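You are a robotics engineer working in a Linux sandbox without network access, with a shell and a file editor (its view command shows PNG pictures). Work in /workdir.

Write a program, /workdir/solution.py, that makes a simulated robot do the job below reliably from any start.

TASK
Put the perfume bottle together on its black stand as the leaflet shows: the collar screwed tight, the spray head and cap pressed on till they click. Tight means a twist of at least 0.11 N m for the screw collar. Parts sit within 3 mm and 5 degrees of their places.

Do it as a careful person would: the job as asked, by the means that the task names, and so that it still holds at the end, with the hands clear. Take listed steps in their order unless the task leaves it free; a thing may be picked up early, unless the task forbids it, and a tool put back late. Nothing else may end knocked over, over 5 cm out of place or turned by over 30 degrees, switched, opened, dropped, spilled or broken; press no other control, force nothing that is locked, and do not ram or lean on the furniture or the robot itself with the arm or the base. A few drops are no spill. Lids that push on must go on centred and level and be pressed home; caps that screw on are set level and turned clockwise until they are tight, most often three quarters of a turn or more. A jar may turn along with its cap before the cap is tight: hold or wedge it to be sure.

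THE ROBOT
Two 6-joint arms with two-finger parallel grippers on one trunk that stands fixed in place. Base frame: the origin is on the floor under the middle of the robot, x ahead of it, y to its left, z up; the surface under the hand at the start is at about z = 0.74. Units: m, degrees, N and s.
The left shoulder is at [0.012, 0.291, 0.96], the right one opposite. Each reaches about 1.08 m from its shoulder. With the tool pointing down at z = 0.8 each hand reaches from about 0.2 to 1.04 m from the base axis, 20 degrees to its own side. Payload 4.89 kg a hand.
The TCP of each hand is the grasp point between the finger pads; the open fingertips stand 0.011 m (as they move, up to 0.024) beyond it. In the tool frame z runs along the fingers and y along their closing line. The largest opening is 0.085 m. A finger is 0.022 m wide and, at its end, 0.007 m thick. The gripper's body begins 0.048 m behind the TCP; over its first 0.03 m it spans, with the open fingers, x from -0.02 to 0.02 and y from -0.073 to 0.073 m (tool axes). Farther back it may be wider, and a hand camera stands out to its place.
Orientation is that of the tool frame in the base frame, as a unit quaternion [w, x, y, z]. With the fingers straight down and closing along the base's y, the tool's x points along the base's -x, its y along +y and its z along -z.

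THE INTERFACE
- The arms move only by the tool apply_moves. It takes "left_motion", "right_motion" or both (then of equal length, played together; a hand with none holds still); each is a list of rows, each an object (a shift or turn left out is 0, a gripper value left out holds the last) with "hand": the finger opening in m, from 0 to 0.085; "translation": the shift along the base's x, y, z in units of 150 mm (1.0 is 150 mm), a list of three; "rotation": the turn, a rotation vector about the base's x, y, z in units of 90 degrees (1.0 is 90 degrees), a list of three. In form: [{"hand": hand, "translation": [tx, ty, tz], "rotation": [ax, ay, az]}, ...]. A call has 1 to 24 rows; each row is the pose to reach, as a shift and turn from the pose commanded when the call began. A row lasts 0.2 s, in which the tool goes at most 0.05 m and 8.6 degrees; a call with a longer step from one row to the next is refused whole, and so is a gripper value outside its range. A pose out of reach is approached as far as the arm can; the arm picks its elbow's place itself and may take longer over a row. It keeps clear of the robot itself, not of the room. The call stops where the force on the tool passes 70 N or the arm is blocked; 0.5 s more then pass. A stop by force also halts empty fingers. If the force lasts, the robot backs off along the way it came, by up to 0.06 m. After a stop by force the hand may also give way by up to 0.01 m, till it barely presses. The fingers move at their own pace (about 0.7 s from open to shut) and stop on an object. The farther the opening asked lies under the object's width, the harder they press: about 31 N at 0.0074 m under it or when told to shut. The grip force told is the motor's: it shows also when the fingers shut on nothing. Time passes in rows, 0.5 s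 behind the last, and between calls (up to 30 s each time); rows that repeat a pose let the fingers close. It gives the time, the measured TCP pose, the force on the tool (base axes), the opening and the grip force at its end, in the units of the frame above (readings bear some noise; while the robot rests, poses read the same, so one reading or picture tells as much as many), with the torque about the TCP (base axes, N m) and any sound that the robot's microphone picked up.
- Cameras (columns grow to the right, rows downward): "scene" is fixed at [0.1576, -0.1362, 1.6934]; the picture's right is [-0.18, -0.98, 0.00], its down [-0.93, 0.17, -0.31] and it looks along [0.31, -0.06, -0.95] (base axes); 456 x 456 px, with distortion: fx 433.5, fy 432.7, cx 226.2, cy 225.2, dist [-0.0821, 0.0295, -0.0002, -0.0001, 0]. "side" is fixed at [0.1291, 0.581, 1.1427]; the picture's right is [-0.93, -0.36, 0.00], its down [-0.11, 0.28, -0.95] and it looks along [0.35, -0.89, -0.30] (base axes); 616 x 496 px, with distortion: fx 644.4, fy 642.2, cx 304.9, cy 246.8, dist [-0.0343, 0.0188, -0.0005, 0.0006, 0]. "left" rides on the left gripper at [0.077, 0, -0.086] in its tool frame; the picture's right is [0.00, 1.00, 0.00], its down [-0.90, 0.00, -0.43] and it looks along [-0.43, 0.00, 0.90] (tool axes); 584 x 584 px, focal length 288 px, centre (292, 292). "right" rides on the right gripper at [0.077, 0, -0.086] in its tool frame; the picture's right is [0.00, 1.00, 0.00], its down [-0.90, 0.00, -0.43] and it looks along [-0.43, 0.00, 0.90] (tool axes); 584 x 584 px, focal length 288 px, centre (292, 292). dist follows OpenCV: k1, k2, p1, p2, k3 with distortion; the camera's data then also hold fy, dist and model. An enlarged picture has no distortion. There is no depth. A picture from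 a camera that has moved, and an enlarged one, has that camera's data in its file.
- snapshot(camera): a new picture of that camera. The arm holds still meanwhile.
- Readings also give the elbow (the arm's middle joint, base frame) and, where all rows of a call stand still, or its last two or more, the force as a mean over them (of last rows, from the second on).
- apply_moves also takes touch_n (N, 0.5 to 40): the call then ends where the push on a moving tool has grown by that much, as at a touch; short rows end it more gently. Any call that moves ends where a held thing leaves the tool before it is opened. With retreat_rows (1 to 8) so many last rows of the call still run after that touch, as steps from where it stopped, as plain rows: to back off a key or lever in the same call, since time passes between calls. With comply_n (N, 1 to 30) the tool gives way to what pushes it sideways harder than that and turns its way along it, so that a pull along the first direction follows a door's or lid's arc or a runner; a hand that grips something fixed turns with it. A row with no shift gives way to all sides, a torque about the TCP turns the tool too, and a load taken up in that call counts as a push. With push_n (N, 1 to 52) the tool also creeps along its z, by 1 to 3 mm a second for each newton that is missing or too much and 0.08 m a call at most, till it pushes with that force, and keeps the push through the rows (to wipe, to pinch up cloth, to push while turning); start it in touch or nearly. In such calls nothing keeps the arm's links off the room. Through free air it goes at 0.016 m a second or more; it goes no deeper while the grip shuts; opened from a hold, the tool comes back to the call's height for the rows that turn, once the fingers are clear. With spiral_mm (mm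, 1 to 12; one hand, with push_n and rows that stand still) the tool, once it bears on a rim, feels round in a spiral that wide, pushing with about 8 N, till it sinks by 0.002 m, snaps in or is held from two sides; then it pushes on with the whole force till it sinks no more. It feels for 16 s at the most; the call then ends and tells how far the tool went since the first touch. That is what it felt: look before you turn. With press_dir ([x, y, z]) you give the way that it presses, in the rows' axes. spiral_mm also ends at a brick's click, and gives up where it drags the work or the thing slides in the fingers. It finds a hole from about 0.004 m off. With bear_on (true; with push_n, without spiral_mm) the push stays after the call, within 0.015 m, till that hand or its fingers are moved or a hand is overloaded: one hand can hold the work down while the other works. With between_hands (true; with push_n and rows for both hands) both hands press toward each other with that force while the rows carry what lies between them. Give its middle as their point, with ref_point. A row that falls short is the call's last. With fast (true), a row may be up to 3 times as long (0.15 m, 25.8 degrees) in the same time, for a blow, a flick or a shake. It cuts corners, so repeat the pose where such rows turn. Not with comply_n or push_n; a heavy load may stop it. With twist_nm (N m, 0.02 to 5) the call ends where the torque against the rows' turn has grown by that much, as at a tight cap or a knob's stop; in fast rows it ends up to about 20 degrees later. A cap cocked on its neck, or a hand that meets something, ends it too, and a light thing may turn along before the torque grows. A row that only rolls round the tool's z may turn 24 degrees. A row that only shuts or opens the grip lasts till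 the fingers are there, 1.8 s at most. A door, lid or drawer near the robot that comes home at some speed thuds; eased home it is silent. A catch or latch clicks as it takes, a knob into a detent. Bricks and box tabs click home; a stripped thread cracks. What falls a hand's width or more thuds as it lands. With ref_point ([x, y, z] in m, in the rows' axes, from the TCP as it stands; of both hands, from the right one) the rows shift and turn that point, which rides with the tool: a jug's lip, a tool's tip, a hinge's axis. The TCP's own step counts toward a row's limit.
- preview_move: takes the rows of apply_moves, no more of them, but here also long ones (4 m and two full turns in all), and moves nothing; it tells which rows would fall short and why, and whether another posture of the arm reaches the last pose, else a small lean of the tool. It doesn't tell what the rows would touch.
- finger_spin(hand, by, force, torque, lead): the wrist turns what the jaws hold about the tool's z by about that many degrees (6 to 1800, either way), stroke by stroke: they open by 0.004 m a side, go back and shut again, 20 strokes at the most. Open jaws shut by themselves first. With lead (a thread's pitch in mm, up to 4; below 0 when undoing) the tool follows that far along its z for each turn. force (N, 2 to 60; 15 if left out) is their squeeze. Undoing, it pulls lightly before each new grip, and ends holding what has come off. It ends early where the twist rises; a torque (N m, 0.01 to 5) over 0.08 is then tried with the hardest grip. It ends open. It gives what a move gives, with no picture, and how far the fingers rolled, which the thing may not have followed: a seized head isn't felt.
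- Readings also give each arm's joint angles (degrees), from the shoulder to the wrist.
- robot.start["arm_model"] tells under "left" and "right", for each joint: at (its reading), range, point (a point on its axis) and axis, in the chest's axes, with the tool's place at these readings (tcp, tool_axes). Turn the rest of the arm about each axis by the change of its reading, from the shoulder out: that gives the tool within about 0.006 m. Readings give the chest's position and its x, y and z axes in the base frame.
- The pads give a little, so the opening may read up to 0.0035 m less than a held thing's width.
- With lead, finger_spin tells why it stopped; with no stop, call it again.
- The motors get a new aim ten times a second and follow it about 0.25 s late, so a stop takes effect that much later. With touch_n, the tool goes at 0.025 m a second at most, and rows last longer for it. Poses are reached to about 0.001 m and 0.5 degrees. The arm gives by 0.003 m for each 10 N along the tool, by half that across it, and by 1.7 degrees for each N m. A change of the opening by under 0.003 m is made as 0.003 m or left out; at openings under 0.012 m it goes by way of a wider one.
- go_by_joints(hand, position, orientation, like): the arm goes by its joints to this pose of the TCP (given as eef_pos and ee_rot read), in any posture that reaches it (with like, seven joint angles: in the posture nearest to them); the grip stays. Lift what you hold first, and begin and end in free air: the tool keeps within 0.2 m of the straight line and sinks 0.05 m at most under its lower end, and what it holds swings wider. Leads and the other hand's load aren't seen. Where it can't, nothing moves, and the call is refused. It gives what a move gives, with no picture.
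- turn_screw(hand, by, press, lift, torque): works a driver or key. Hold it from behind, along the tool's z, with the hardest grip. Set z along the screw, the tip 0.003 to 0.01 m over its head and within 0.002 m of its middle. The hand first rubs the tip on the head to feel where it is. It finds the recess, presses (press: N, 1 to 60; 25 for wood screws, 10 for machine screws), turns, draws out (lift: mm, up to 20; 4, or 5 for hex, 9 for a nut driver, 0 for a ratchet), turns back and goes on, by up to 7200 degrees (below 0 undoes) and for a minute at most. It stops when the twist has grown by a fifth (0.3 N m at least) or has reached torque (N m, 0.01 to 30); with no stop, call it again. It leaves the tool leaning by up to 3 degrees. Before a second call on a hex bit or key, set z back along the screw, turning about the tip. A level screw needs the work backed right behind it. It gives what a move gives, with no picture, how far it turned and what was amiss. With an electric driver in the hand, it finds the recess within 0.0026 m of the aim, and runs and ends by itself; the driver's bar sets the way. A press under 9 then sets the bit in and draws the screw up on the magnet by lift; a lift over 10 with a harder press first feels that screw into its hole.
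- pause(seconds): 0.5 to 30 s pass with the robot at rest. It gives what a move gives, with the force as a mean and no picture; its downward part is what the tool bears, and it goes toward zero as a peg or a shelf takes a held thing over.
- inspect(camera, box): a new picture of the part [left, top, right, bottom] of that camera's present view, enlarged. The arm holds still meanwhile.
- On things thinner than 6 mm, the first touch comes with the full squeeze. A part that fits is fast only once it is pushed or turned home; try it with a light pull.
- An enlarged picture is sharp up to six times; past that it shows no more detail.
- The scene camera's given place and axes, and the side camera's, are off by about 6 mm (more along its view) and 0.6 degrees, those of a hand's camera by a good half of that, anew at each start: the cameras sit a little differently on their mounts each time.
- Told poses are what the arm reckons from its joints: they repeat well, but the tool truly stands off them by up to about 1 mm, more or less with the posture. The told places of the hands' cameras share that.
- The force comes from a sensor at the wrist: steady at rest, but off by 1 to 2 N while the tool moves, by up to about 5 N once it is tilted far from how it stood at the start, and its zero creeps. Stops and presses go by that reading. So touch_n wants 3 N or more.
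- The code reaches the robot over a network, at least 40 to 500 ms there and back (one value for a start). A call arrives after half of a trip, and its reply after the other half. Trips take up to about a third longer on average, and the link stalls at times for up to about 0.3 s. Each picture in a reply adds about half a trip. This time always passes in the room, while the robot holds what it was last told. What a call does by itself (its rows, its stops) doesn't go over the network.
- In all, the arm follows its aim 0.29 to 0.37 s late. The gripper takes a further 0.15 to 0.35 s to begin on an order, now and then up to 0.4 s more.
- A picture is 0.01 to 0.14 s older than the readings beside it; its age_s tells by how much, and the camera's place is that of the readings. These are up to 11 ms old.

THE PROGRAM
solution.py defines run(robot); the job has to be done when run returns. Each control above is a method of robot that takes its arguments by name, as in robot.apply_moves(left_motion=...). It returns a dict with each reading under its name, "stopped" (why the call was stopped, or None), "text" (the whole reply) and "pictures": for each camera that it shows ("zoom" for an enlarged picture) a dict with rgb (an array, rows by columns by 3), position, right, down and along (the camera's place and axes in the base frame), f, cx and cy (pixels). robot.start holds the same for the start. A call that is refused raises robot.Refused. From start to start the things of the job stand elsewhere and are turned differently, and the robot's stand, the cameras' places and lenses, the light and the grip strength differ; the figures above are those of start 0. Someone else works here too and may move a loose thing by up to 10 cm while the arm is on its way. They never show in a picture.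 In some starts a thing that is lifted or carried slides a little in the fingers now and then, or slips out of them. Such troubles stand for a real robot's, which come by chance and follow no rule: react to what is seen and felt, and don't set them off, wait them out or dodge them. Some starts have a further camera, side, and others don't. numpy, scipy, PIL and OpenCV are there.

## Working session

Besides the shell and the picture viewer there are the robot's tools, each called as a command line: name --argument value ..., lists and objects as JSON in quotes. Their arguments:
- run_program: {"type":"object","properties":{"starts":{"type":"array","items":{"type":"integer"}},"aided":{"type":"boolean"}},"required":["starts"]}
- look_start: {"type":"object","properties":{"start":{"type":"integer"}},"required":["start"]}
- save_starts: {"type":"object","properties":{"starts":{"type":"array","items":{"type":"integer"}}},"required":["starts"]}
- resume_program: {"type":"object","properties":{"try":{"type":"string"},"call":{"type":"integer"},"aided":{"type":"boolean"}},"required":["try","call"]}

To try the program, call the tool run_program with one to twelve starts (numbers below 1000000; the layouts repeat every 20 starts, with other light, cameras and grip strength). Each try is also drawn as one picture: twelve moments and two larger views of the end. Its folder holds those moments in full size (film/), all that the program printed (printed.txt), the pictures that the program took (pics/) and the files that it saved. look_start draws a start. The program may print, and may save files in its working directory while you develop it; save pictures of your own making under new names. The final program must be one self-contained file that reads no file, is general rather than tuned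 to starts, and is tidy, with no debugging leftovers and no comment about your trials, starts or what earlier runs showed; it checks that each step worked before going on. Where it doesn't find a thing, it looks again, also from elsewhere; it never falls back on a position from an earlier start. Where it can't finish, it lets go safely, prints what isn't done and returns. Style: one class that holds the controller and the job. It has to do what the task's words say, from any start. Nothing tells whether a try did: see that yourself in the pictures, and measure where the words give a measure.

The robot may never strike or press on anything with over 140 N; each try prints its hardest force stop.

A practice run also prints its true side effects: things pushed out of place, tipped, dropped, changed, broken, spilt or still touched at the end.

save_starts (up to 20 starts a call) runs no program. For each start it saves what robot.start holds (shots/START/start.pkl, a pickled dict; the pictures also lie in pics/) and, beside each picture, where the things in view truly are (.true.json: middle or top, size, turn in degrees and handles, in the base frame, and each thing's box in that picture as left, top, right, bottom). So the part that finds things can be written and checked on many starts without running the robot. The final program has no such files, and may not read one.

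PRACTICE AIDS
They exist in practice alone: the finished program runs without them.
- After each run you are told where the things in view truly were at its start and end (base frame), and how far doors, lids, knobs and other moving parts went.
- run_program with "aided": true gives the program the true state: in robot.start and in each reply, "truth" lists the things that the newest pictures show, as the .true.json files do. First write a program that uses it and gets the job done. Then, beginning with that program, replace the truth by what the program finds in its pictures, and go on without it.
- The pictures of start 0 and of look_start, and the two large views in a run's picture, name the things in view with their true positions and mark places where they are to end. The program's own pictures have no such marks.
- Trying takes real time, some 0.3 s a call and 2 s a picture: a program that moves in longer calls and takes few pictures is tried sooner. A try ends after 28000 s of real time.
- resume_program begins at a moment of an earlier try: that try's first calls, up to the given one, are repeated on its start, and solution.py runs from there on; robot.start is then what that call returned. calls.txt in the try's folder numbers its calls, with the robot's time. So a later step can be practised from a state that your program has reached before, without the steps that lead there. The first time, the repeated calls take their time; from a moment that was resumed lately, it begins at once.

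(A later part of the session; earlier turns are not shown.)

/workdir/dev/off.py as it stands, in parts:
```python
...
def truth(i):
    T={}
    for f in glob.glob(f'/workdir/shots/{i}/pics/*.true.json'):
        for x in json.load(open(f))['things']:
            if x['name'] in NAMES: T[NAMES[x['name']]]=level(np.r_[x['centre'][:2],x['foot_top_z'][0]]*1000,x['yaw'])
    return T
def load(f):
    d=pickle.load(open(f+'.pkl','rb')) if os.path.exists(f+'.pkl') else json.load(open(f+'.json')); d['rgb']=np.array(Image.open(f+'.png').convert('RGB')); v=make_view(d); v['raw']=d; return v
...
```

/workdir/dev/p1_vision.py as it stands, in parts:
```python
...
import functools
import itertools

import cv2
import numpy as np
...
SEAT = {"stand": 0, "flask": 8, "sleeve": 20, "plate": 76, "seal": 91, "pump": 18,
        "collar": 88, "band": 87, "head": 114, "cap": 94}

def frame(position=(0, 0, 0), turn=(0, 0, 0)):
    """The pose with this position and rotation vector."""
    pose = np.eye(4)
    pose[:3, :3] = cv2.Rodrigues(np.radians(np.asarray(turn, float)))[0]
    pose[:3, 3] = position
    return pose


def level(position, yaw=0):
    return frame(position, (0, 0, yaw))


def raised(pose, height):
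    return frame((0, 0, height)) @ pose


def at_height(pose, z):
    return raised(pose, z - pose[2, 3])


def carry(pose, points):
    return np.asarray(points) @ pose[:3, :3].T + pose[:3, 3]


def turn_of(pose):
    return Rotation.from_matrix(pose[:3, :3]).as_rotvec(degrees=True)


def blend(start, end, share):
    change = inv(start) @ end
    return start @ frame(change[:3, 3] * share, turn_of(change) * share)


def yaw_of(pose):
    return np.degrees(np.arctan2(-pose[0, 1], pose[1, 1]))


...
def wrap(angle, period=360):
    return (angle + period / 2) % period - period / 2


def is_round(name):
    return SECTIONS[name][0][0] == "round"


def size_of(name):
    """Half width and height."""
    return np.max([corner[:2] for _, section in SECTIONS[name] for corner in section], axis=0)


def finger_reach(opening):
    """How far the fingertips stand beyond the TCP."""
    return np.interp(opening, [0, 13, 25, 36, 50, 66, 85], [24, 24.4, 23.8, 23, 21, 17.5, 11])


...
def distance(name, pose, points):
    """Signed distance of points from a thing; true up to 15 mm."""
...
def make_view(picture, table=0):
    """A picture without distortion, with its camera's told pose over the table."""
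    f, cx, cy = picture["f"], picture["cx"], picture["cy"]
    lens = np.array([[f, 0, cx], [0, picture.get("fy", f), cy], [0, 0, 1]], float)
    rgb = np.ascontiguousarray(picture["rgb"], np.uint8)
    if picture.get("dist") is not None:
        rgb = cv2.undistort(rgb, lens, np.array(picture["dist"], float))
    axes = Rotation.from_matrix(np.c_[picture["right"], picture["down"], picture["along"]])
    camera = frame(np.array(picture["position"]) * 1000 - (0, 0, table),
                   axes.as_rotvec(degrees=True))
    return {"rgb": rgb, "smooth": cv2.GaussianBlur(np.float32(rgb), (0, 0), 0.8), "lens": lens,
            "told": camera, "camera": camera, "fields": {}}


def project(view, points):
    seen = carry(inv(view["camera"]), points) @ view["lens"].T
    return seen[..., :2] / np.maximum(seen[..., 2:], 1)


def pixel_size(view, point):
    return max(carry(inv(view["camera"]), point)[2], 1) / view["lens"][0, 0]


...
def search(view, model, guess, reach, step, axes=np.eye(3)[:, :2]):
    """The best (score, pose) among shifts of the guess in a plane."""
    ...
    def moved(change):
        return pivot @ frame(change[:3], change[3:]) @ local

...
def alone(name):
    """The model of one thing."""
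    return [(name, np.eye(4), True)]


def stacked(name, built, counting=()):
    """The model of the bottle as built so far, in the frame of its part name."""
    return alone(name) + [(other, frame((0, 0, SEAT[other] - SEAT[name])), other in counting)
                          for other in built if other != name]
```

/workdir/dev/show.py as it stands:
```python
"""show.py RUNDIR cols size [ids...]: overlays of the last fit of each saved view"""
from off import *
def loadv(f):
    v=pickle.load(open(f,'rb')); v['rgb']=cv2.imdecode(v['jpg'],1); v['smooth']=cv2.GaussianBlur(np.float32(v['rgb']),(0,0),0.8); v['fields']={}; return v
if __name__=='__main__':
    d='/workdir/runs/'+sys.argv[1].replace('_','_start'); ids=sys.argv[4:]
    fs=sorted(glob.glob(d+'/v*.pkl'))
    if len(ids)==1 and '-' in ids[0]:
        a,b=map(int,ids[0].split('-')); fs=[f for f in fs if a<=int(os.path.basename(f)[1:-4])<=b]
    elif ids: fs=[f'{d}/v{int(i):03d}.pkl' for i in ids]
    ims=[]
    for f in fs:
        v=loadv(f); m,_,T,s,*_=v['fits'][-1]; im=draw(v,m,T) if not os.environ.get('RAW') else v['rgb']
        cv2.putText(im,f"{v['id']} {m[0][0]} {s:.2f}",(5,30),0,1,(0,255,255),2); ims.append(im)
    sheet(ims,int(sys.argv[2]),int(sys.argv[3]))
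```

View /tmp/a.png

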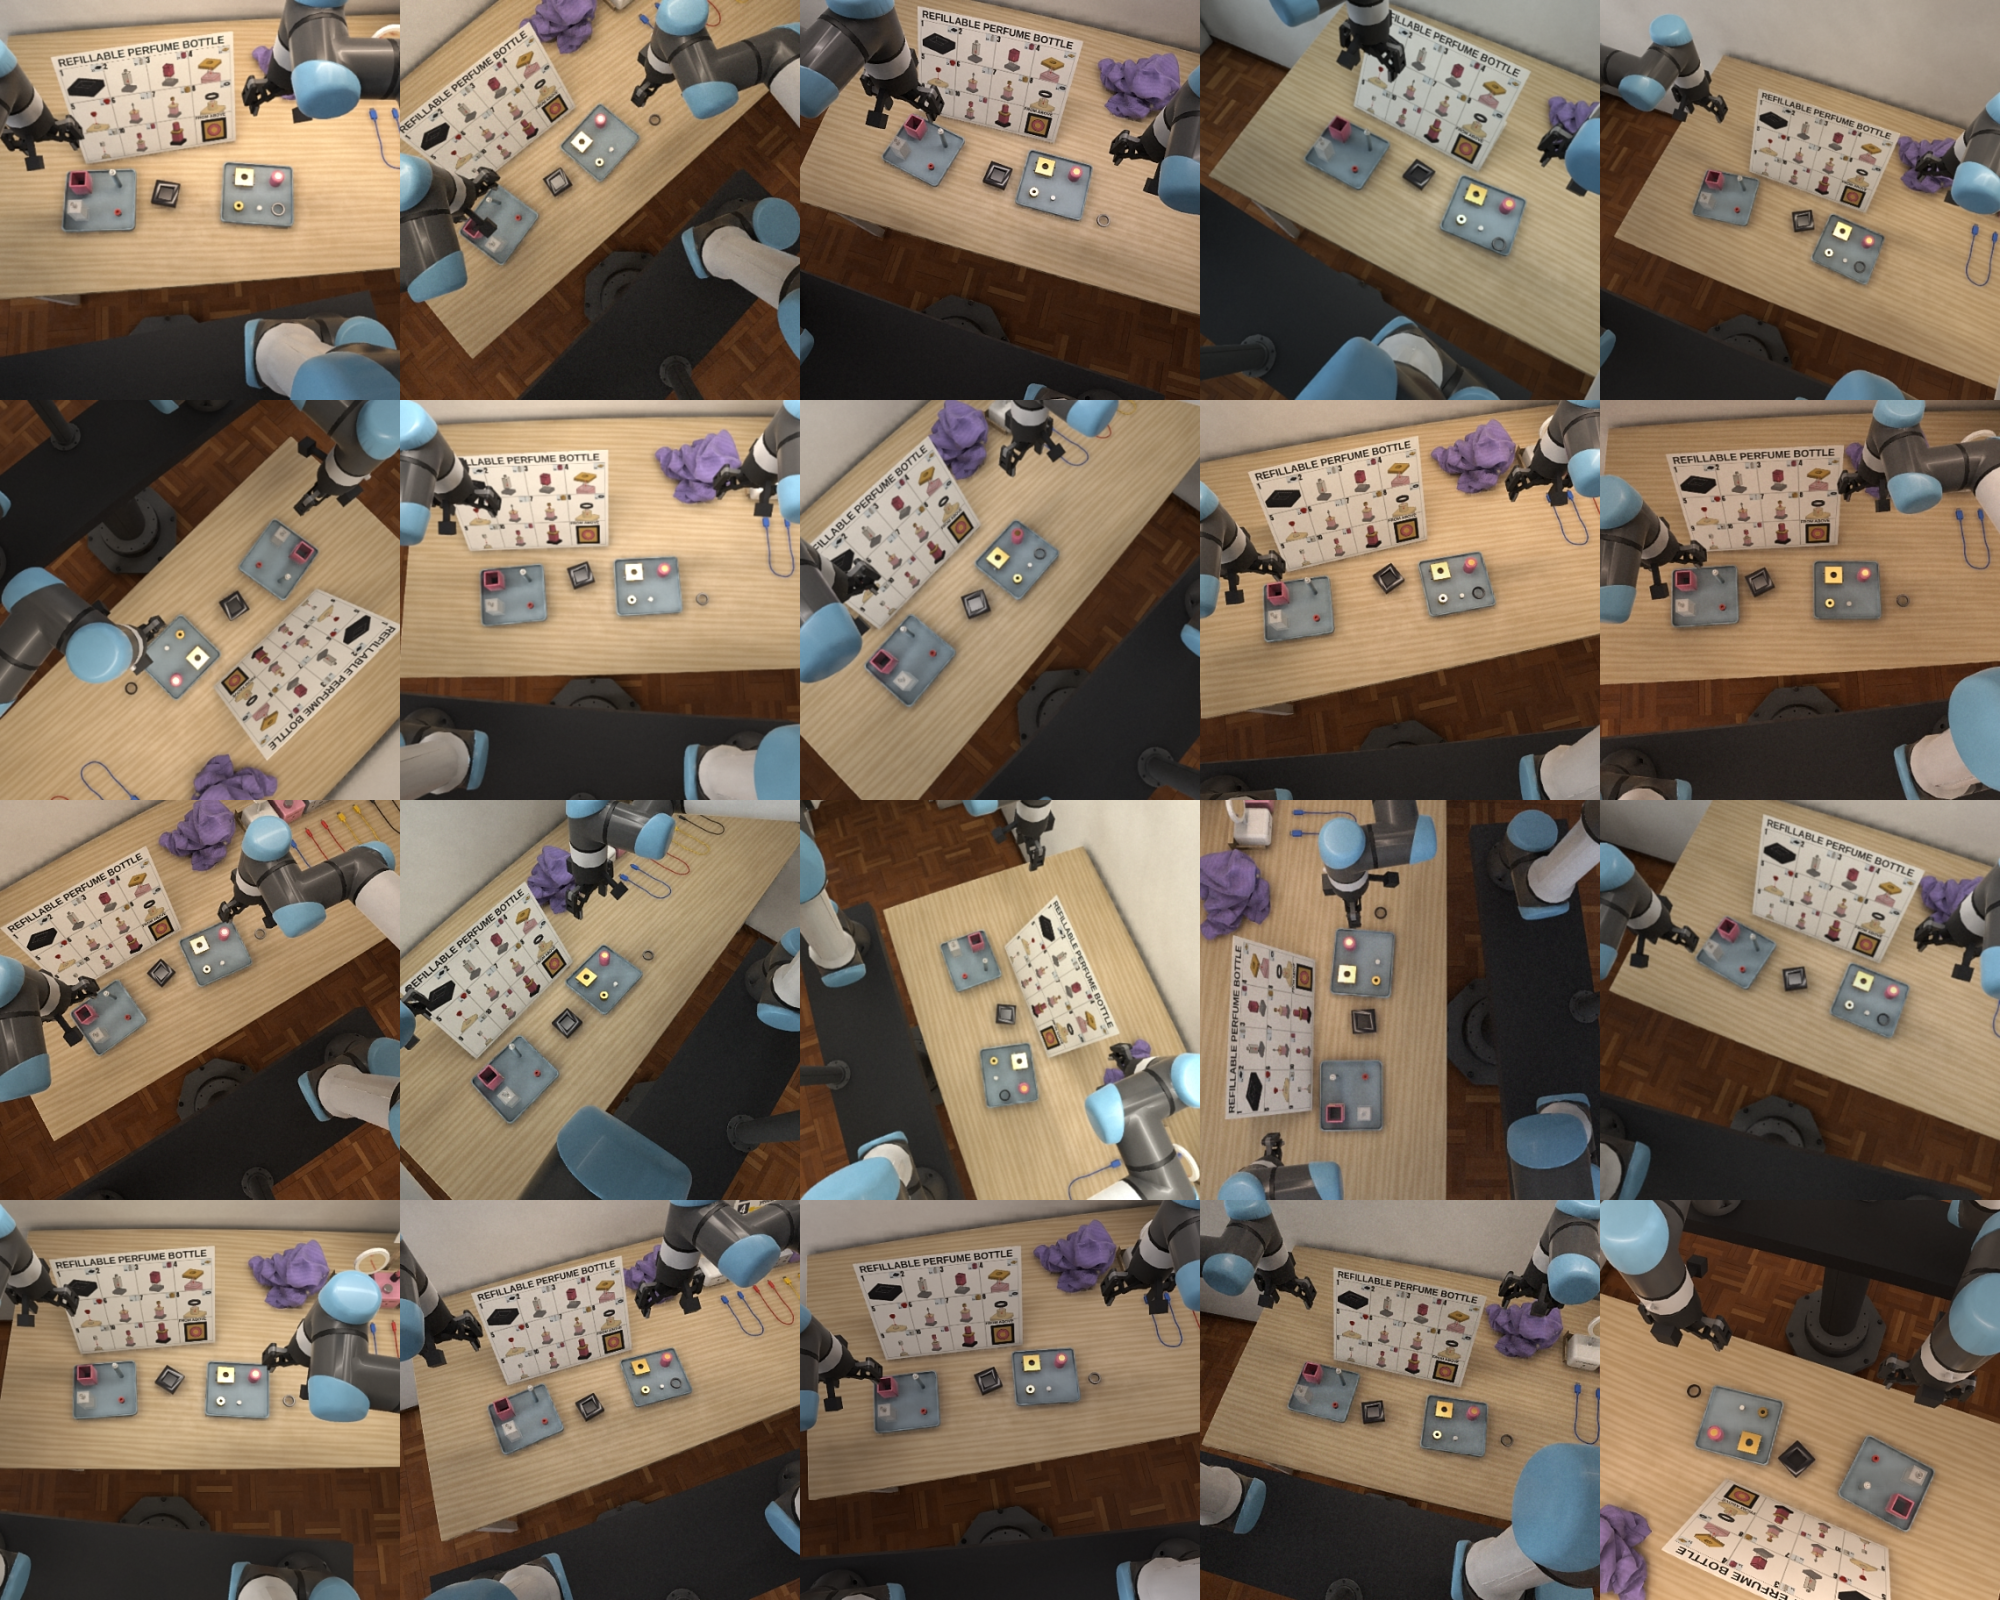

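```bash
cd /workdir/dev; cat > t9.py <<'E'
from show import *
np.set_printoptions(suppress=True,precision=2)
for f in sorted(glob.glob(f'/workdir/runs/013_start1/v*.pkl'))[1:40:4]:
    v=pickle.load(open(f,'rb')); M=inv(v['hand'])@v['told']; print(M[:3,3],turn_of(M),v['lens'][:2,2],v['lens'][0,0])
d=pickle.load(open('/workdir/shots/0/start.pkl','rb')); print({k:(v if k not in('pictures','arm_model','text') else '..') for k,v in d.items()}); print({k:v for k,v in d['pictures']['left'].items() if k!='rgb'})
E
python t9.py; grep -h "heard" ../runs/013*/printed.txt | cut -c1-330 | head -8; grep -h "calib" ../runs/013*/printed.txt | cut -c1-100
```

```text
[-76.9   1.   85. ] [113.14 113.23  25.54] [294.6 511.6] 744.2
[-76.94   1.1   85.49] [113.15 113.07  25.56] [294.5 370.5] 706.6
[-75.44  -0.53  85.66] [112.99 113.23  25.63] [289.3 230.4] 771.5
[-75.35  -0.34  85.65] [113.09 113.38  25.49] [289.2 162.5] 544.3
[-75.42  -0.44  85.49] [113.06 113.26  25.59] [289.8 171.2] 632.3
[-76.86   1.07  85.32] [113.14 113.26  25.46] [299.9 126.3] 909.1
[-75.57  -0.29  85.25] [112.98 113.32  25.58] [285.   -3.5] 2002.2
[-75.47  -0.71  85.16] [113.12 113.4   25.53] [290.2 224.9] 1044.6
[-76.65   0.81  85.47] [113.08 113.33  25.56] [303.9  42.7] 1367.3
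[-77.     0.62  85.7 ] [113.14 113.24  25.52] [295.3 381.5] 376.2
{'stopped': None, 'text': '..', 't': 0.0, 'left_eef_pos': [0.5525, 0.0935, 0.994], 'left_ee_rot': [0.0, 0.0, 1.0, -0.001], 'left_force': [0.0, 0.0, 0.0], 'left_moment': [0.0, 0.0, 0.0], 'left_opening': 0.0851, 'left_gripper_force': 0.1, 'left_joint angles': [20.4, 14.6, 0.0, 95.5, 110.1, 89.9, 20.4], 'left_elbow': [0.158, 0.376, 1.3709], 'right_eef_pos': [0.526, -0.3645, 1.0675], 'right_ee_rot': [0.0, 0.0, 1.0, 0.0], 'right_force': [0.0, 0.0, 0.0], 'right_moment': [0.0, 0.0, 0.0], 'right_opening': 0.0851, 'right_gripper_force': 0.1, 'right_joint angles': [-9.8, -4.7, 0.0, 105.6, 100.9, 90.0, -9.8], 'right_elbow': [0.0269, -0.407, 1.384], 'chest position': [-0.0002, -0.0001, 0.9601], 'chest axes': [[1.0, -0.0003, 0.0], [0.0003, 1.0, 0.0], [0.0, 0.0, 1.0]], 'pictures': '..', 'arm_model': '..'}
{'position': array([0.48, 0.09, 1.08]), 'right': array([ 0.,  1., -0.]), 'down': array([0.9 , 0.  , 0.43]), 'along': array([ 0.43, -0.  , -0.9 ]), 'f': 288.0, 'cx': 292.0, 'cy': 292.0, 'age_s': 0.041}
#224 apply r n1 t399.4 [ 509.2 -120.8  136. ] [ -0.1  -0.1 -21.7] F [0.2, 0.0, -0.1] M [0.0, -0.04, 0.01] o 22.8 0.3  heard: thud
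#225 apply r n2 t400.6 [ 508.7 -119.7  165.8] [ -0.1  -0.1 -21.7] F [-0.2, -0.2, -0.3] M [0.01, -0.04, 0.0] o 22.8 0.0  heard: thud
#235 apply r n3 t433.2 [ 521.2 -146.8  141.1] [  0.2   1.7 -12.1] F [1.4, -0.4, -0.4] M [0.04, -0.03, -0.02] o 0.0 27.0  heard: thud
#218 apply r n1 t387.4 [577.   -7.4 132.4] [ 0.2 -1.  -7.3] F [-0.6, 0.2, -0.4] M [-0.04, -0.06, 0.03] o 44.0 0.0  heard: thud
#134 apply l n8 t228.6 [595.7 197.2 219. ] [-0.7 -0.2  0. ] F [-0.1, -0.3, -0.1] M [0.05, -0.02, 0.03] o 85.1 0.1  heard: thud
#276 apply r n2 t545.1 [584.7 -79.9 144.5] [-0.1  0.1 30.9] F [-0.3, 0.0, 22.1] M [-0.04, 0.1, 0.02] o 0.0 25.2  heard: snap
#207 apply r n6 t388.7 [612.7  69.8 148.8] [ 0.3 -0.3 -8.3] F [-3.3, -2.1, 30.0] M [-0.04, 0.17, -0.01] o 0.0 24.2 {'push_n': 30} heard: snap
#236 apply r n6 t438.7 [612.7  70.4 162.1] [ 0.1  0.  -7.9] F [-4.3, -1.9, 31.0] M [-0.15, 0.2, -0.01] o 0.0 24.8 {'push_n': 30} heard: snap
calib right [-4.55  1.79 -3.23  0.26 -0.15 -0.06  3.03 -3.66 -0.14] [[ 0.13 -0.12  0.03  0.11 -0.08 
calib left [ 0.92 -1.08 -4.11 -0.02 -0.25  0.22 -1.25  0.57 -0.33] [[ 0.02 -0.01  0.02 -0.05  0.08  
calib right [ 0.21  1.25 -3.97  0.12  0.05  0.32  0.81  1.3  -0.23] [[ 0.03  0.21  0.06  0.07 -0.02 
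calib left [ 0.4   1.27  1.    0.08 -0.15  0.31  1.33  0.44 -0.29] [[ 0.04  0.09  0.11  0.01  0.    
calib right [-1.28 -0.57  1.41  0.05 -0.08  0.13 -0.98 -1.42 -0.29] [[ 0.06  0.06  0.01  0.02  0.01 
calib left [ 5.81 -0.46 -6.17 -0.24 -0.68  1.36 -2.16  5.45 -1.59] [[-0.09 -0.19 -0.18 -0.25  0.26 -
calib right [ 2.87  0.42  2.96  0.11 -0.5  -0.18  0.63  1.75  0.1 ] [[-0.01 -0.23  0.1  -0.14 -0.04 
calib left [-5.76  2.78 -4.27  1.09  1.21 -2.1  -1.75 -3.05  2.31] [[-0.1  -1.17 -1.35 -0.66  0.56 -
calib right [-0.67  1.63  5.77 -0.3  -0.16 -0.24  4.55 -0.76 -0.03] [[ 0.18 -0.29 -0.11 -0.11  0.2  
calib left [ 2.03  0.89 -7.16  0.05  0.39  0.01 -1.55  1.52  0.05] [[ 0.22  0.49  0.32  0.26 -0.24  
calib right [-5.96  0.38  4.45 -0.16  0.03 -0.15 -1.01 -5.61  1.31] [[-0.19 -0.09  0.24  0.02  0.08 
calib left [ 0.24 -0.26 -5.11  0.06 -0.03 -0.8   0.05 -0.61  0.85] [[-0.21 -0.07 -0.01 -0.04  0.1   
```

```bash
cd /workdir/dev; cp p2_ctrl.py p2_old.py; python - <<'E'
s=open('p1_vision.py').read()
s=s.replace('"head": 114, "cap": 94}','''"head": 113, "cap": 95}

# Lowest and highest hue, saturation and brightness of the parts.
COLOURS = {"flask": ((-180, 0, 90), (180, 0.4, 256)), "sleeve": ((-40, 0.25, 40), (15, 1, 256)),
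           "plate": ((-180, 0, 80), (180, 1, 256)), "seal": ((-15, 0.5, 40), (18, 1, 256)),
           "pump": ((-180, 0, 100), (180, 0.33, 256)), "collar": ((20, 0.1, 70), (75, 1, 256)),
           "band": ((-180, 0, 0), (180, 0.42, 140)), "head": ((-180, 0, 100), (180, 0.33, 256)),
           "cap": ((-40, 0.15, 50), (25, 1, 256))}''')
s=s.replace('''            "told": camera, "camera": camera, "fields": {}}''','''            "camera": camera, "fields": {}}''')
s=s.replace("import itertools\n","import itertools\nfrom types import SimpleNamespace\n")
s+='''

def match(view, model, guesses, reach, slack=None, pivot=None):
    """Searches round each guess, fits the likeliest and lists (score, pose), the best first."""
    step = max(0.3, reach / 30)
    if slack is None:
        turns = not all(is_round(name) for name, _, counts in model if counts)
        slack = (min(3, reach), min(3, reach), 0.01, 0.01, 0.01, 5 if turns else 0.01)
    rough = best_first(search(view, model, guess, reach, step) for guess in guesses)
    return best_first(fit(view, model, pose, slack, pivot, 2.5 * step) for _, pose in rough[:8])


def best_first(candidates):
    return sorted(candidates, key=lambda candidate: -candidate[0])


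def spun(name, pose, spread=45, step=6):
    """The pose turned both ways about its own axis, as far as that shows on the thing."""
    yaws = [0] if is_round(name) else np.arange(-spread, spread + 1, step)
    return [pose @ level((0, 0, 0), yaw) for yaw in yaws]


def has_colour(view, name, pose):
    radius, height = size_of(name)
    points = np.mgrid[-radius:radius:25j, -radius:radius:25j, max(0, height - 18):height:12j]
    points = points.reshape(3, -1).T
    pixels = project(view, carry(pose, points[distance(name, np.eye(4), points) < -0.5]))
    colours = cv2.remap(view["smooth"], np.float32(pixels[None]), None, cv2.INTER_LINEAR)
    hue, *rest = cv2.cvtColor(np.median(colours, axis=1, keepdims=True), cv2.COLOR_RGB2HSV)[0, 0]
    return all(low <= value <= high for low, high, value in zip(*COLOURS[name], (wrap(hue), *rest)))


def hand_points(opening):
    """Points on the outside of the fingers, the gripper's body and the camera."""
    tip, gap = -finger_reach(opening), opening / 2
    heights = np.r_[tip:48:4, 48:110:10]
    outer = np.interp(heights, [tip, tip + 7, tip + 35, 36], [gap + 7.5, gap + 14, gap + 20, 72])
    deep = np.interp(heights, [tip + 35, 36, 76, 80], [11, 20, 20, 42])
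    points = [(x * half, side * y, z) for z, wide, half in zip(heights, outer, deep)
              for x in np.linspace(-1, 1, 5) for side in (1, -1)
              for y in np.linspace(gap * (z < 48), wide, 5)]
    return np.vstack([points, np.mgrid[-100:-55:5j, -22:22:5j, 68:108:3j].reshape(3, -1).T])
'''
open('p1_vision.py','w').write(s)
E
cat > p2_ctrl.py <<'E'


HANDS = {"left": 1, "right": -1}
TABLE = 740

# hand: which one fetches the part; rest: its foot's height where it waits in the tray;
# tips and width: the fingertips' height over its foot and its width there; onto: the part
# that guides it; proud: how far over its seat it stops before it is screwed or pressed.
PARTS = {
    "flask": SimpleNamespace(hand="left", rest=4, tips=42, width=34, onto="stand", proud=0),
    "sleeve": SimpleNamespace(hand="left", rest=4, tips=30, width=43, onto="flask", proud=0),
    "plate": SimpleNamespace(hand="right", rest=11, tips=1, width=49.5, onto="flask", proud=0.5),
    "seal": SimpleNamespace(hand="left", rest=7, tips=6.7, width=16, onto="flask", proud=0),
    "pump": SimpleNamespace(hand="left", rest=10, tips=87.8, width=10, onto="seal", proud=0),
    "collar": SimpleNamespace(hand="right", rest=4, tips=4, width=24.5, onto="pump", proud=6),
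    "band": SimpleNamespace(hand="right", rest=4, tips=1, width=35.8, onto="collar", proud=0),
    "head": SimpleNamespace(hand="right", rest=4, tips=1.5, width=13, onto="pump", proud=6),
    "cap": SimpleNamespace(hand="right", rest=4, tips=14, width=34, onto="collar", proud=1),
}


class BottleAssembler:
    def __init__(self, robot):
        self.robot = robot
        self.state = robot.start
        self.aim = {hand: self.pose(hand) for hand in HANDS}
        self.load = dict.fromkeys(HANDS)
        views = {hand: make_view(robot.start["pictures"][hand], TABLE) for hand in HANDS}
        self.lens = {hand: view["lens"] for hand, view in views.items()}
        self.mount = {hand: inv(self.pose(hand)) @ view["camera"] for hand, view in views.items()}
        self.trays = {}
        self.stand = None
        self.waiting = {}
        self.holder = None
        self.built = ["stand"]
        self.clicked = False

    # Moving

    def pose(self, hand):
        w, x, y, z = self.state[hand + "_ee_rot"]
        turn = Rotation.from_quat([x, y, z, w]) * Rotation.from_quat([0, 1, 0, 0])
        position = np.array(self.state[hand + "_eef_pos"]) * 1000 - (0, 0, TABLE)
        return frame(position, turn.as_rotvec(degrees=True))

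    def opening(self, hand):
        return self.state[hand + "_opening"] * 1000

    def call(self, control, **arguments):
        reply = getattr(self.robot, control)(**arguments)
        self.state = {**self.state, **reply}
        heard = reply["text"].partition("heard:")[2]
        self.clicked |= "snap" in heard or "click" in heard
        return reply

    def move(self, hand, *targets, opening=None, step=45, **options):
        """Goes through the targets and tells whether it got there without a stop."""
        path = [self.aim[hand]]
        for target in targets + targets[-1:] * ("touch_n" not in options):
            start = path[-1]
            change = inv(start) @ target
            count = int(max(norm(change[:3, 3]) / step, norm(turn_of(change)) / 7.5)) + 1
            path += [blend(start, target, row / count) for row in range(1, count + 1)]
        for poses in np.array_split(path[1:], (len(path) + 22) // 24):
            start = self.aim[hand]
            rows = [{"translation": ((pose - start)[:3, 3] / 150).tolist(),
                     "rotation": (turn_of(pose @ inv(start)) / 90).tolist()} for pose in poses]
            if opening is not None:
                rows[0]["hand"] = min(opening, 85) / 1000
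            stopped = self.call("apply_moves", **{hand + "_motion": rows}, **options)["stopped"]
            reached = self.pose(hand)
            if "push_n" in options:
                self.aim[hand] = at_height(reached if stopped else poses[-1],
                                           reached[2, 3] - 0.3 * self.state[hand + "_force"][2])
            elif stopped and "touch_n" in options:
                line, gone = (poses[-1] - start)[:3, 3], (reached - start)[:3, 3]
                self.aim[hand] = blend(start, poses[-1], gone @ line / (line @ line + 1e-9))
            else:
                self.aim[hand] = reached if stopped else blend(poses[-1], reached, 0.15)
            if stopped:
                return False
        return True

    def grip(self, hand, opening):
        self.call("apply_moves", **{hand + "_motion": [{"hand": min(opening, 85) / 1000}]})

    def twist(self, hand, axis, *angles, **options):
        """Turns about an upright axis through these angles, counted from where the hand is."""
        local = frame(-axis[:3, 3]) @ self.aim[hand]
        yaws = np.concatenate([np.linspace(start, end, int(abs(end - start) / 7.4) + 2)[1:]
                               for start, end in zip((0,) + angles, angles)])
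        return self.move(hand, *(level(axis[:3, 3], yaw) @ local for yaw in yaws), **options)

    def travel(self, hand, target, opening=None):
        """Goes to the target by way of a height that clears the work."""
        now = self.pose(hand)
        if norm((target - now)[:2, 3]) < 5:
            return self.move(hand, target, opening=opening)
        below = -self.load[hand][1][2, 3] if self.load[hand] else 24
        height = max(145 + below, now[2, 3], target[2, 3])
        return self.move(hand, at_height(now, height), at_height(target, height), target,
                         opening=opening)

    def park(self, hand):
        x, y = self.stand[:2, 3]
        spot = level((x - 50, y + HANDS[hand] * 340, 250))
        if norm((spot - self.pose(hand))[:3, 3]) > 20:
            self.travel(hand, spot)

    def clearance(self, pose, opening, apart_from):
        """How near the hand at this pose comes to the known things."""
        things = [("tray", tray) for tray in self.trays.values()] + list(self.waiting.items())
        things += [(name, raised(self.stand, SEAT[name])) for name in self.built]
        things += [("holder", self.holder)] * (self.holder is not None and apart_from != "pump")
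        points = carry(pose, hand_points(opening))
        beside = points.clip((-np.inf, -np.inf, 10))
        return min(distance(name, place, beside if name == "tray" else points).min()
                   for name, place in things if name != apart_from)

    # Seeing

    def look(self, hand, points, margin):
        """An enlarged view of these points from the hand's camera."""
        wide = {"camera": self.pose(hand) @ self.mount[hand], "lens": self.lens[hand]}
        size = 2 * self.lens[hand][0, 2]
        pixels = project(wide, points)
        spare = margin / min(pixel_size(wide, point) for point in points)
        low, high = np.clip((pixels.min(0) - spare, pixels.max(0) + spare), 0, size)
        half = max(40, (high - low).max() / 2)
        middle = np.clip((low + high) / 2, half, size - half)
        box = [int(edge) for edge in (*(middle - half), *(middle + half))]
        view = make_view(self.call("inspect", camera=hand, box=box)["pictures"]["zoom"])
        view.update(camera=self.pose(hand) @ self.mount[hand], hand=self.pose(hand),
                    opening=self.opening(hand), load=self.load[hand])
        return view

    def look_at(self, hand, name, pose, spare=8):
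        radius, height = size_of(name)
        return self.look(hand, carry(pose, [(0, 0, 0), (0, 0, height)]), 1.4 * radius + spare)

    def survey_table(self):
        view = make_view(self.robot.start["pictures"]["scene"], TABLE)
        for hand, side in HANDS.items():
            guesses = [level((x, side * y - 40, 0), yaw) for x in (400, 720) for y in (170, 490)
                       for yaw in range(-180, 0, 4)]
            self.trays[hand] = match(view, alone("tray"), guesses, 165)[0][1]
        middle = sum(tray[:3, 3] for tray in self.trays.values()) / 2
        guesses = [level(middle + (x, y, 0), yaw) for x in (-50, 50) for y in (-50, 50)
                   for yaw in range(-45, 45, 5)]
        self.stand = match(view, alone("stand"), guesses, 52)[0][1]

    def calibrate(self, hand):
        """Finds how the camera sits on the hand by looking at the stand from several sides."""
        told, free = self.mount[hand], (9, 9, 9, 1, 1, 3)
        for _ in range(3):
            sightings = []
            for turn, ahead, height in ((0, 30, 170), (0, 0, 65), (70, 0, 65), (-70, 0, 65),
                                        (0, 32, 65)):
                target = level(self.stand[:3, 3], turn) @ frame((ahead, 0, height))
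                (self.move if sightings else self.travel)(hand, target, opening=85)
                reach = 14 if sightings else 45
                view = self.look(hand, carry(self.stand, [(0, 0, 20)]), 45 + reach)
                ray = carry(self.stand, (0, 0, 19)) - view["camera"][:3, 3]
                guesses = [frame(ray / norm(ray) * farther) @ pose for farther in range(-16, 17, 2)
                           for pose in spun("stand", self.stand, 2 if sightings else 8, 2)]
                score, seen = match(view, alone("stand"), guesses, reach, free)[0]
                score, seen = fit(view, alone("stand"), seen, free)
                if score < 0.4:
                    break
                sightings.append((view["hand"], inv(view["camera"]) @ seen))
                self.mount[hand], self.stand, misfit = solve_mount(sightings, told, self.stand)
            else:
                if misfit < 0.6:
                    return
        raise RuntimeError(f"the {hand} camera could not be checked against the stand")

    def survey(self, hand, spot):
        """Looks down on a spot and notes where the hand's waiting parts are."""
        self.travel(hand, level(spot + (30, 0, 220)), opening=85)
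        view = self.look(hand, [spot], 150)
        for name, part in PARTS.items():
            if part.hand != hand or name in self.built:
                continue
            tiles = [level(spot + (x, y, part.rest))
                     for x, y in itertools.product(range(-105, 106, 70), repeat=2)]
            found = match(view, waiting(name), [g for tile in tiles for g in spun(name, tile)], 36)
            found = [pose for score, pose in found if score > 0.42 and has_colour(view, name, pose)]
            if found:
                self.waiting[name] = found[0]
            elif name in self.waiting and abs(self.waiting[name][:2, 3] - spot[:2]).max() < 110:
                del self.waiting[name]
        if "pump" in self.waiting:
            self.holder = at_height(self.waiting["pump"], 4)
        return view

    def floor_under(self, pose):
        foot = pose[:3, 3] * (1, 1, 0) + (0, 0, 2)
        return 4 * any(distance("tray", tray, foot) < 0 for tray in self.trays.values())

    def find(self, name):
        """Gives the part's pose, measured from close by."""
        part = PARTS[name]
        hand, outward = part.hand, 170 * HANDS[part.hand]
        shifts = [(0, 0), (0, outward), (0, 0), (0, -outward), (-140, 0), (-140, -outward)]
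        for shift in shifts * 2:
            overview = self.survey(hand, self.trays[hand][:3, 3] + (*shift, 0))
            if not any(shift):
                score, tray = match(overview, alone("tray"), spun("tray", self.trays[hand], 4, 2),
                                    40)[0]
                if score > 0.35:
                    self.trays[hand] = tray
            if name not in self.waiting:
                continue
            pose = self.waiting[name]
            above = at_height(self.plan_grasp(name, pose)[0], pose[2, 3] + size_of(name)[1] + 40)
            while self.clearance(above, 85, name) < 5:
                above = raised(above, 10)
            self.travel(hand, above, opening=85)
            view = self.look_at(hand, name, pose)
            found = []
            for z in {part.rest, self.floor_under(pose)}:
                score, seen = match(view, waiting(name), spun(name, at_height(pose, z), 3, 3), 8)[0]
                agreement = match(overview, waiting(name), [seen], 0.5)[0][0]
                found.append((score + agreement, score, seen))
            _, score, pose = best_first(found)[0]
            if score > 0.42:
                return pose
            del self.waiting[name]
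        raise RuntimeError(f"the {name} was not found")

    def measure_load(self, hand):
        """Sees how the part lies in the fingers and tells whether it is still there."""
        name, held = self.load[hand]
        if abs(self.opening(hand) - PARTS[name].width) > 3:
            return False
        view = self.look_at(hand, name, self.pose(hand) @ held)
        pads = view["hand"] @ frame((0, 0, -15))
        slid = [view["hand"] @ raised(held, -slide) for slide in np.arange(0, 14, 0.7)]
        score, pose = match(view, alone(name), slid, 0.3, (0.4, 0.4, 1, 0.5, 2, 0.5), pads)[0]
        steady = fit(view, alone(name), slid[0], (1, 0.5, 0.4, 0.5, 2, 0.5), pads, 1)
        if steady[0] > score - 0.06:
            score, pose = steady
        if score < 0.5:
            tipped = [pads @ frame(turn=(0, tilt, 0)) @ inv(pads) @ guess
                      for tilt in range(-24, 25, 3) for guess in slid[::3]]
            other = match(view, alone(name), tipped, 9, (2, 0.5, 2, 0.5, 3, 0.5), pads)[0]
            if other[0] > score + 0.08:
                score, pose = other
        self.load[hand] = name, inv(view["hand"]) @ pose
        return score > 0.3

    def locate_bottle(self, hand):
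        """Looks at the bottle from where the hand is and follows it if it was moved."""
        top = self.top()
        model = stacked("stand", self.built, self.built)
        view = self.look(hand, carry(self.stand, [(0, 0, max(20, top - 35)), (0, 0, top)]),
                         45 if top < 30 else 32)
        score, stand = match(view, model, spun("stand", self.stand, 4, 2), 8)[0]
        if score > 0.33:
            self.stand = stand
            return view
        view = self.look(hand, carry(self.stand, [(0, 0, top / 2)]), 160)
        tiles = [frame((x, y, 0)) @ level(self.stand[:3, 3])
                 for x, y in itertools.product(range(-100, 101, 40), repeat=2)]
        score, stand = match(view, model, [g for tile in tiles for g in spun("stand", tile)], 21)[0]
        if score > 0.33:
            self.stand = stand
        return None

    def top(self):
        return max(SEAT[name] + size_of(name)[1] for name in self.built)

    def check(self, name):
        """Looks at the bottle and gives the pose of the part on it, or None."""
        hand, height = PARTS[name].hand, size_of(name)[1]
        for back in (30, 10, 45):
            above = max(self.top(), SEAT[name] + height + 10) + 30
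            target = self.stand @ frame((-back, 0, above))
            self.move(hand, at_height(self.aim[hand], above), step=15)
            self.move(hand, target, opening=85)
            view = self.locate_bottle(hand)
            if view is None:
                continue
            guesses = [raised(self.stand, SEAT[name] + rise) for rise in np.arange(-2, 20, 0.7)]
            score, pose = match(view, stacked(name, self.built), guesses, 0.3,
                                (0.3, 0.5, 2, 1, 1, 2))[0]
            if score > 0.35:
                return pose
        return None

    # Handling

    def plan_grasp(self, name, pose):
        """The hand's pose and opening that leave the most room round the fingers."""
        part = PARTS[name]
        point = carry(pose, (0, 0, part.tips + finger_reach(part.width)))
        yaw = wrap(yaw_of(self.trays[part.hand] if is_round(name) else pose), 90)
        plans = []
        for turn, spare in itertools.product(range(-90, 91, 15 if is_round(name) else 90), (10, 5)):
            grasp, opening = level(point, yaw + turn), part.width + spare
            room = min(4, self.clearance(grasp, opening, name))
            plans.append((room + spare / 5 - abs(turn) / 100 - 9 * (abs(yaw + turn) > 110),
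                          grasp, opening))
        return best_first(plans)[0][1:]

    def pick(self, name, pose):
        """Takes hold of the part and tells whether that worked."""
        part = PARTS[name]
        hand = part.hand
        grasp, opening = self.plan_grasp(name, pose)
        above = at_height(grasp, pose[2, 3] + size_of(name)[1] + 30)
        self.move(hand, above, opening=opening)
        self.move(hand, grasp, touch_n=5)
        if self.pose(hand)[2, 3] < grasp[2, 3] + 1.5:
            if opening > part.width + 6:
                self.grip(hand, part.width + 3)
            self.grip(hand, 0)
            held = inv(self.pose(hand)) @ pose
            held = frame(held[:3, 3] * (1, 0, 1), (0, np.degrees(np.arcsin(held[0, 2])), 0))
            self.load[hand] = name, held
            if abs(self.opening(hand) - part.width) < 1.3 and self.measure_load(hand):
                self.waiting.pop(name, None)
                return True
        self.release(hand)
        return False

    def release(self, hand):
        self.grip(hand, self.opening(hand) + 9)
        self.load[hand] = None

    def put(self, name):
        """Sets the held part on the bottle and tells whether it was kept hold of till then."""
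        part = PARTS[name]
        hand, top = part.hand, self.top()
        for _ in range(5):
            self.move(hand, raised(self.aim[hand], 90 if name == "pump" else 12), step=10)
            self.travel(hand, self.stand @ frame((32, 0, top + 18)) @ inv(self.load[hand][1]))
            if not self.measure_load(hand):
                self.release(hand)
                return False
            view = self.locate_bottle(hand)
            if view is None:
                continue
            _, guide = fit(view, stacked(part.onto, self.built), raised(self.stand, SEAT[part.onto]),
                           (0.5, 0.5, 0.01, 0.01, 0.01, 1), start=0.5)
            axis = at_height(guide, 0)
            lowest = axis @ inv(self.load[hand][1])
            seat = raised(lowest, SEAT[name] + part.proud)
            self.move(hand, raised(lowest, top + 15), raised(lowest, top + 8))
            self.move(hand, raised(seat, -4), step=2, touch_n=6)
            for attempt in range(3):
                gap = self.pose(hand)[2, 3] - seat[2, 3]
                if gap < 1 and (attempt or name != "head"):
                    return True
                if attempt < 2:
                    swing = 14 if is_round(name) else 1.5
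                    self.twist(hand, axis, -swing, swing, 0, push_n=8)
            self.move(hand, raised(lowest, top + 8), step=5)
        raise RuntimeError(f"the {name} does not go on")

    def screw(self, collar):
        hand = PARTS["collar"].hand
        turned = 0
        for stroke in range(12):
            z = SEAT["collar"] + max(0, 6 - turned / 180) + 6 + finger_reach(24.5)
            self.move(hand, level((*collar[:2, 3], max(z, self.pose(hand)[2, 3])), 75), opening=34)
            self.move(hand, level((*collar[:2, 3], z), 75), step=8)
            zero = self.state[hand + "_moment"][2]
            self.grip(hand, 0)
            free = self.twist(hand, collar, -160, push_n=11, twist_nm=0.08)
            turned += 75 - yaw_of(self.pose(hand))
            print("turned", turned)
            self.release(hand)
            if not free and turned > 900:
                break
        self.move(hand, level((*collar[:2, 3], z), 60))
        self.call("pause", seconds=1)
        zero = self.state[hand + "_moment"][2]
        self.grip(hand, 0)
        for _ in range(14):
            self.twist(hand, collar, -5, -5, push_n=12)
            print("torque", round(self.state[hand + "_moment"][2] - zero, 2))
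        self.release(hand)

    def press(self, name, pose):
        hand = PARTS[name].hand
        top = level(carry(pose, (0, 0, size_of(name)[1] + finger_reach(0))), yaw_of(self.stand))
        self.move(hand, raised(top, 12), opening=0)
        self.grip(hand, 0)
        self.move(hand, raised(top, -4), step=1.5, touch_n=4)
        for force in (15, 25, 35, 45, 52):
            self.move(hand, *[self.aim[hand]] * 5, push_n=force)
            if self.clicked:
                break
        self.move(hand, raised(top, 10), step=5)

    # The job

    def add(self, name):
        part, pose = PARTS[name], None
        self.clicked = False
        for _ in range(5):
            if self.pick(name, self.find(name) if pose is None else pose) and self.put(name):
                self.release(part.hand)
            pose = self.check(name)
            if pose is not None and pose[2, 3] < SEAT[name] + part.proud + 2:
                break
        else:
            raise RuntimeError(f"the {name} could not be set in place")
        if name == "collar":
            self.screw(pose)
            self.check(name)
        if name in ("head", "cap"):
            self.press(name, pose)
            self.check(name)
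        self.built.append(name)

    def assemble(self):
        self.survey_table()
        self.park("left")
        self.calibrate("right")
        self.park("right")
        self.calibrate("left")
        for name, part in PARTS.items():
            self.park("left" if part.hand == "right" else "right")
            self.add(name)
        self.park("right")


def run(robot):
    BottleAssembler(robot).assemble()
E
cat >> p1_vision.py <<'E'


def waiting(name):
    """The model of a part as it waits in its tray."""
    return alone(name) + [("holder", frame((0, 0, -6)), True)] * (name == "pump")


def solve_mount(sightings, told, stand):
    """The camera's pose on the hand, the stand's pose and the misfit that is left.

    A sighting is the hand's pose and the stand's pose in the camera's frame.
    """
    corners = np.array(list(itertools.product((-25, 25), (-25, 25), [19])))

    def poses(x):
        return told @ frame(x[:3], x[3:6]), stand @ level((x[6], x[7], 0), x[8])

    def misfit(x):
        mount, place = poses(x)
        errors = [x[:6] / (4, 4, 4, 0.5, 0.5, 0.5) * 0.15]
        for hand, seen in sightings:
            a, b = carry(inv(hand @ mount) @ place, corners), carry(seen, corners)
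            error = (a[:, :2] / a[:, 2:] - b[:, :2] / b[:, 2:]) * b[:, 2:]
            errors += [error.mean(0), 2 * (error - error.mean(0)).ravel()]
        return np.concatenate(errors)

    best = least_squares(misfit, np.zeros(9))
    return *poses(best.x), abs(best.fun[6:]).max()
E
cat > p3_debug.py <<'E'


# ---- development only ----
import pickle as _pk, traceback as _tb
np.set_printoptions(suppress=True, linewidth=200)
_N={'perfume stand':'stand','glass flask':'flask','lacquer sleeve':'sleeve','square shoulder plate':'plate','neck seal':'seal','pump with its dip tube':'pump','neck band':'band','screw collar':'collar','spray head':'head','round perfume cap':'cap','bottle tray':'tray_l','trim tray':'tray_r','perfume leaflet':'leaflet'}
_G={'n':0,'T':{},'in':0}
_LOG=open('log.txt','w',buffering=1); _print=print
def print(*a): _print(' '.join(' '.join(str(x).split()) for x in a).replace('[ ','['),file=_LOG)
def _say(*a): print(*a); _print(*a)
def _P(T): return 'None' if T is None else f"{np.round(T[:3,3],2)} {np.round(turn_of(T),1)}"
def _truth(r):
    ch=[]
    for t in r.get('truth') or []:
        n=_N.get(t['name'])
        if n:
            v=(round(t['centre'][0]*1000),round(t['centre'][1]*1000),round(t['foot_top_z'][0]*1000-740),round(t['foot_top_z'][1]*1000-740),round(t['yaw']),round(t['tilt']))
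            o=_G.setdefault('S',{}).get(n)
            if o is None or abs(np.array(o)-v).max()>1 or (n==_G.get('part') and o!=v): ch.append(f'{n}{v}'.replace(' ','')); _G['S'][n]=v
            _G['T'][n]=v
    if ch: print('TRUE',*ch)
_call=BottleAssembler.call
def _dcall(self,control,**a):
    r=_call(self,control,**a); _G['n']+=1
    h=a.get('hand') or a.get('camera') or ('left' if 'left_motion' in a else 'right')
    if control in('inspect','snapshot'):
        print(f"#{_G['n']} {control} {h}", r['text'].partition('heard:')[2][:30])
    else:
        if h not in HANDS: h='right'
        p=self.pose(h); o=' '.join(f'{k}={v}' for k,v in a.items() if not k.endswith('motion') and k!='hand')
        extra=[l for l in r['text'].split('\n') if l and not l.startswith(('left_','right_','chest','t:','left joints','right joints','truth'))]
        extra=' | '.join(extra).replace("the force on the tool changed by as much as was asked; the commanded pose now lies on the row's line, as far along as the tool got",'TOUCH')
        print(f"#{_G['n']} {control[:2]} {h[0]} n{len(a.get(h+'_motion',[]))} t{r['t']}",np.round(p[:3,3],1),np.round(turn_of(p),1),'F',r[h+'_force'],'Mz',r[h+'_moment'][2],'o',round(r[h+'_opening']*1000,1),round(r[h+'_gripper_force']),o,extra[:320])
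    _truth(r)
    return r
BottleAssembler.call=_dcall
def _note(kind,view,model,pose,s,T):
    print(' ',kind,model[0][0],len(model),round(s,2),_P(T))
    if 'id' not in view: view['id']=_G['n']; view['fits']=[]
    view['fits'].append((model,pose,T,s))
    d={q:view[q] for q in view if q not in('smooth','fields','rgb')}; d['truth']=dict(_G['T'])
    if 'jpg' not in view: d['jpg']=view['jpg']=cv2.imencode('.jpg',view['rgb'],[cv2.IMWRITE_JPEG_QUALITY,96,cv2.IMWRITE_JPEG_SAMPLING_FACTOR,cv2.IMWRITE_JPEG_SAMPLING_FACTOR_444])[1]
    _pk.dump(d,open(f"v{view['id']:03d}.pkl",'wb'))
_fit=fit; _match=match; _solve=solve_mount
def fit(view,model,pose,*a,**k):
    s,T=_fit(view,model,pose,*a,**k)
    if not _G['in']: _note('fit',view,model,pose,s,T)
    return s,T
def match(view,model,guesses,*a,**k):
    _G['in']+=1; r=_match(view,model,guesses,*a,**k); _G['in']-=1
    _note('match',view,model,guesses[0],*r[0]); return r
def solve_mount(s,told,stand):
    r=_solve(s,told,stand); print('MOUNT',len(s),_P(inv(told)@r[0]),round(r[2],2)); return r
def _wrap(name):
    f=getattr(BottleAssembler,name,None)
    if f is None: return
    def g(self,*a,**k):
        if name=='add': _G['part']=a[0]
        r=f(self,*a,**k)
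        w=a[0] if a and isinstance(a[0],str) else ''
        x=''
        if name=='measure_load' and self.load[w]: x=self.load[w][0]+' '+_P(self.load[w][1])
        if name=='check' and r is not None: x=f"rise {r[2,3]-SEAT[w]:.1f} off {np.round((r-self.stand)[:2,3],1)}"
        if name in('check','find'): x+=f" true {_G['T'].get(w)}"
        print('>>',name,w,_P(r) if isinstance(r,np.ndarray) else r,x); return r
    setattr(BottleAssembler,name,g)
for _m in 'add find pick put check measure_load screw press tighten set_upright'.split(): _wrap(_m)
_run=run
def run(robot):
    _truth(robot.start)
    try: _run(robot)
    except Exception: print(_tb.format_exc()); _print(_tb.format_exc()[-400:])
    _print('calls',_G['n'])
E
cat > lg <<'E'
#!/bin/bash
# lg RUN from to [width]
f=/workdir/runs/${1/_/_start}/log.txt
awk -v a=$2 -v b=$3 '/^#[0-9]/{n=substr($1,2)+0} n>=a&&n<=b' $f | cut -c1-${4:-200}
E
cat p1_vision.py p2_ctrl.py p3_debug.py > ../solution.py; cat > t10.py <<'E'
from off import *
exec(open('p1_vision.py').read()+open('p2_ctrl.py').read())
for i in range(20):
    R=SimpleNamespace(start=pickle.load(open(f'/workdir/shots/{i}/start.pkl','rb')))
    b=BottleAssembler(R); t=time.time(); b.survey_table(); T=truth(i)
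    print(i,round(time.time()-t,1),[(np.round((p-T[n])[:2,3]).tolist(),round(wrap(yaw_of(p)-yaw_of(T[n]),90))) for p,n in((b.trays['left'],'tray_l'),(b.trays['right'],'tray_r'),(b.stand,'stand'))])
E
python t10.py
```

```text
0 1.7 [([-13.0, 5.0], -1), ([-16.0, 12.0], 0), ([-11.0, 8.0], 0)]
1 1.8 [([-11.0, -3.0], 2), ([-8.0, -1.0], 0), ([-7.0, -3.0], 0)]
2 1.7 [([6.0, 6.0], -2), ([12.0, 9.0], 0), ([12.0, 8.0], 1)]
3 1.7 [([5.0, 8.0], 0), ([8.0, 4.0], 0), ([7.0, 7.0], 0)]
4 1.6 [([-12.0, 8.0], 2), ([-13.0, 8.0], 0), ([-12.0, 9.0], -1)]
5 1.6 [([-0.0, -5.0], -2), ([0.0, -5.0], 1), ([-1.0, -4.0], -3)]
6 1.6 [([-4.0, -9.0], -1), ([-1.0, -4.0], 0), ([-2.0, -6.0], 0)]
7 1.6 [([-5.0, 2.0], 0), ([-3.0, -1.0], 0), ([-5.0, 1.0], -2)]
8 1.6 [([-5.0, -7.0], 0), ([-8.0, -3.0], 1), ([-7.0, -3.0], -6)]
9 1.6 [([-3.0, 2.0], -1), ([-6.0, 1.0], 0), ([-4.0, 2.0], -1)]
10 1.6 [([0.0, -11.0], 1), ([1.0, -11.0], 1), ([2.0, -11.0], 0)]
11 1.6 [([-3.0, 2.0], 0), ([3.0, -0.0], 0), ([4.0, 5.0], -4)]
12 1.6 [([-8.0, 8.0], 0), ([-11.0, 8.0], 0), ([-10.0, 5.0], -2)]
13 1.6 [([20.0, -1.0], 2), ([23.0, -3.0], 2), ([20.0, -3.0], 0)]
14 1.6 [([17.0, -7.0], -1), ([10.0, -7.0], -2), ([15.0, -5.0], -2)]
15 1.6 [([1.0, 9.0], 2), ([-2.0, 12.0], -3), ([2.0, 12.0], 2)]
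16 1.6 [([-6.0, -2.0], -1), ([-10.0, 4.0], 1), ([-8.0, 0.0], -5)]
17 1.6 [([-7.0, -8.0], 0), ([-8.0, -11.0], 0), ([-7.0, -6.0], -5)]
18 1.6 [([15.0, 6.0], -2), ([18.0, -5.0], 1), ([19.0, 3.0], 2)]
19 1.6 [([8.0, -0.0], 0), ([6.0, -7.0], 0), ([5.0, -2.0], 0)]
```

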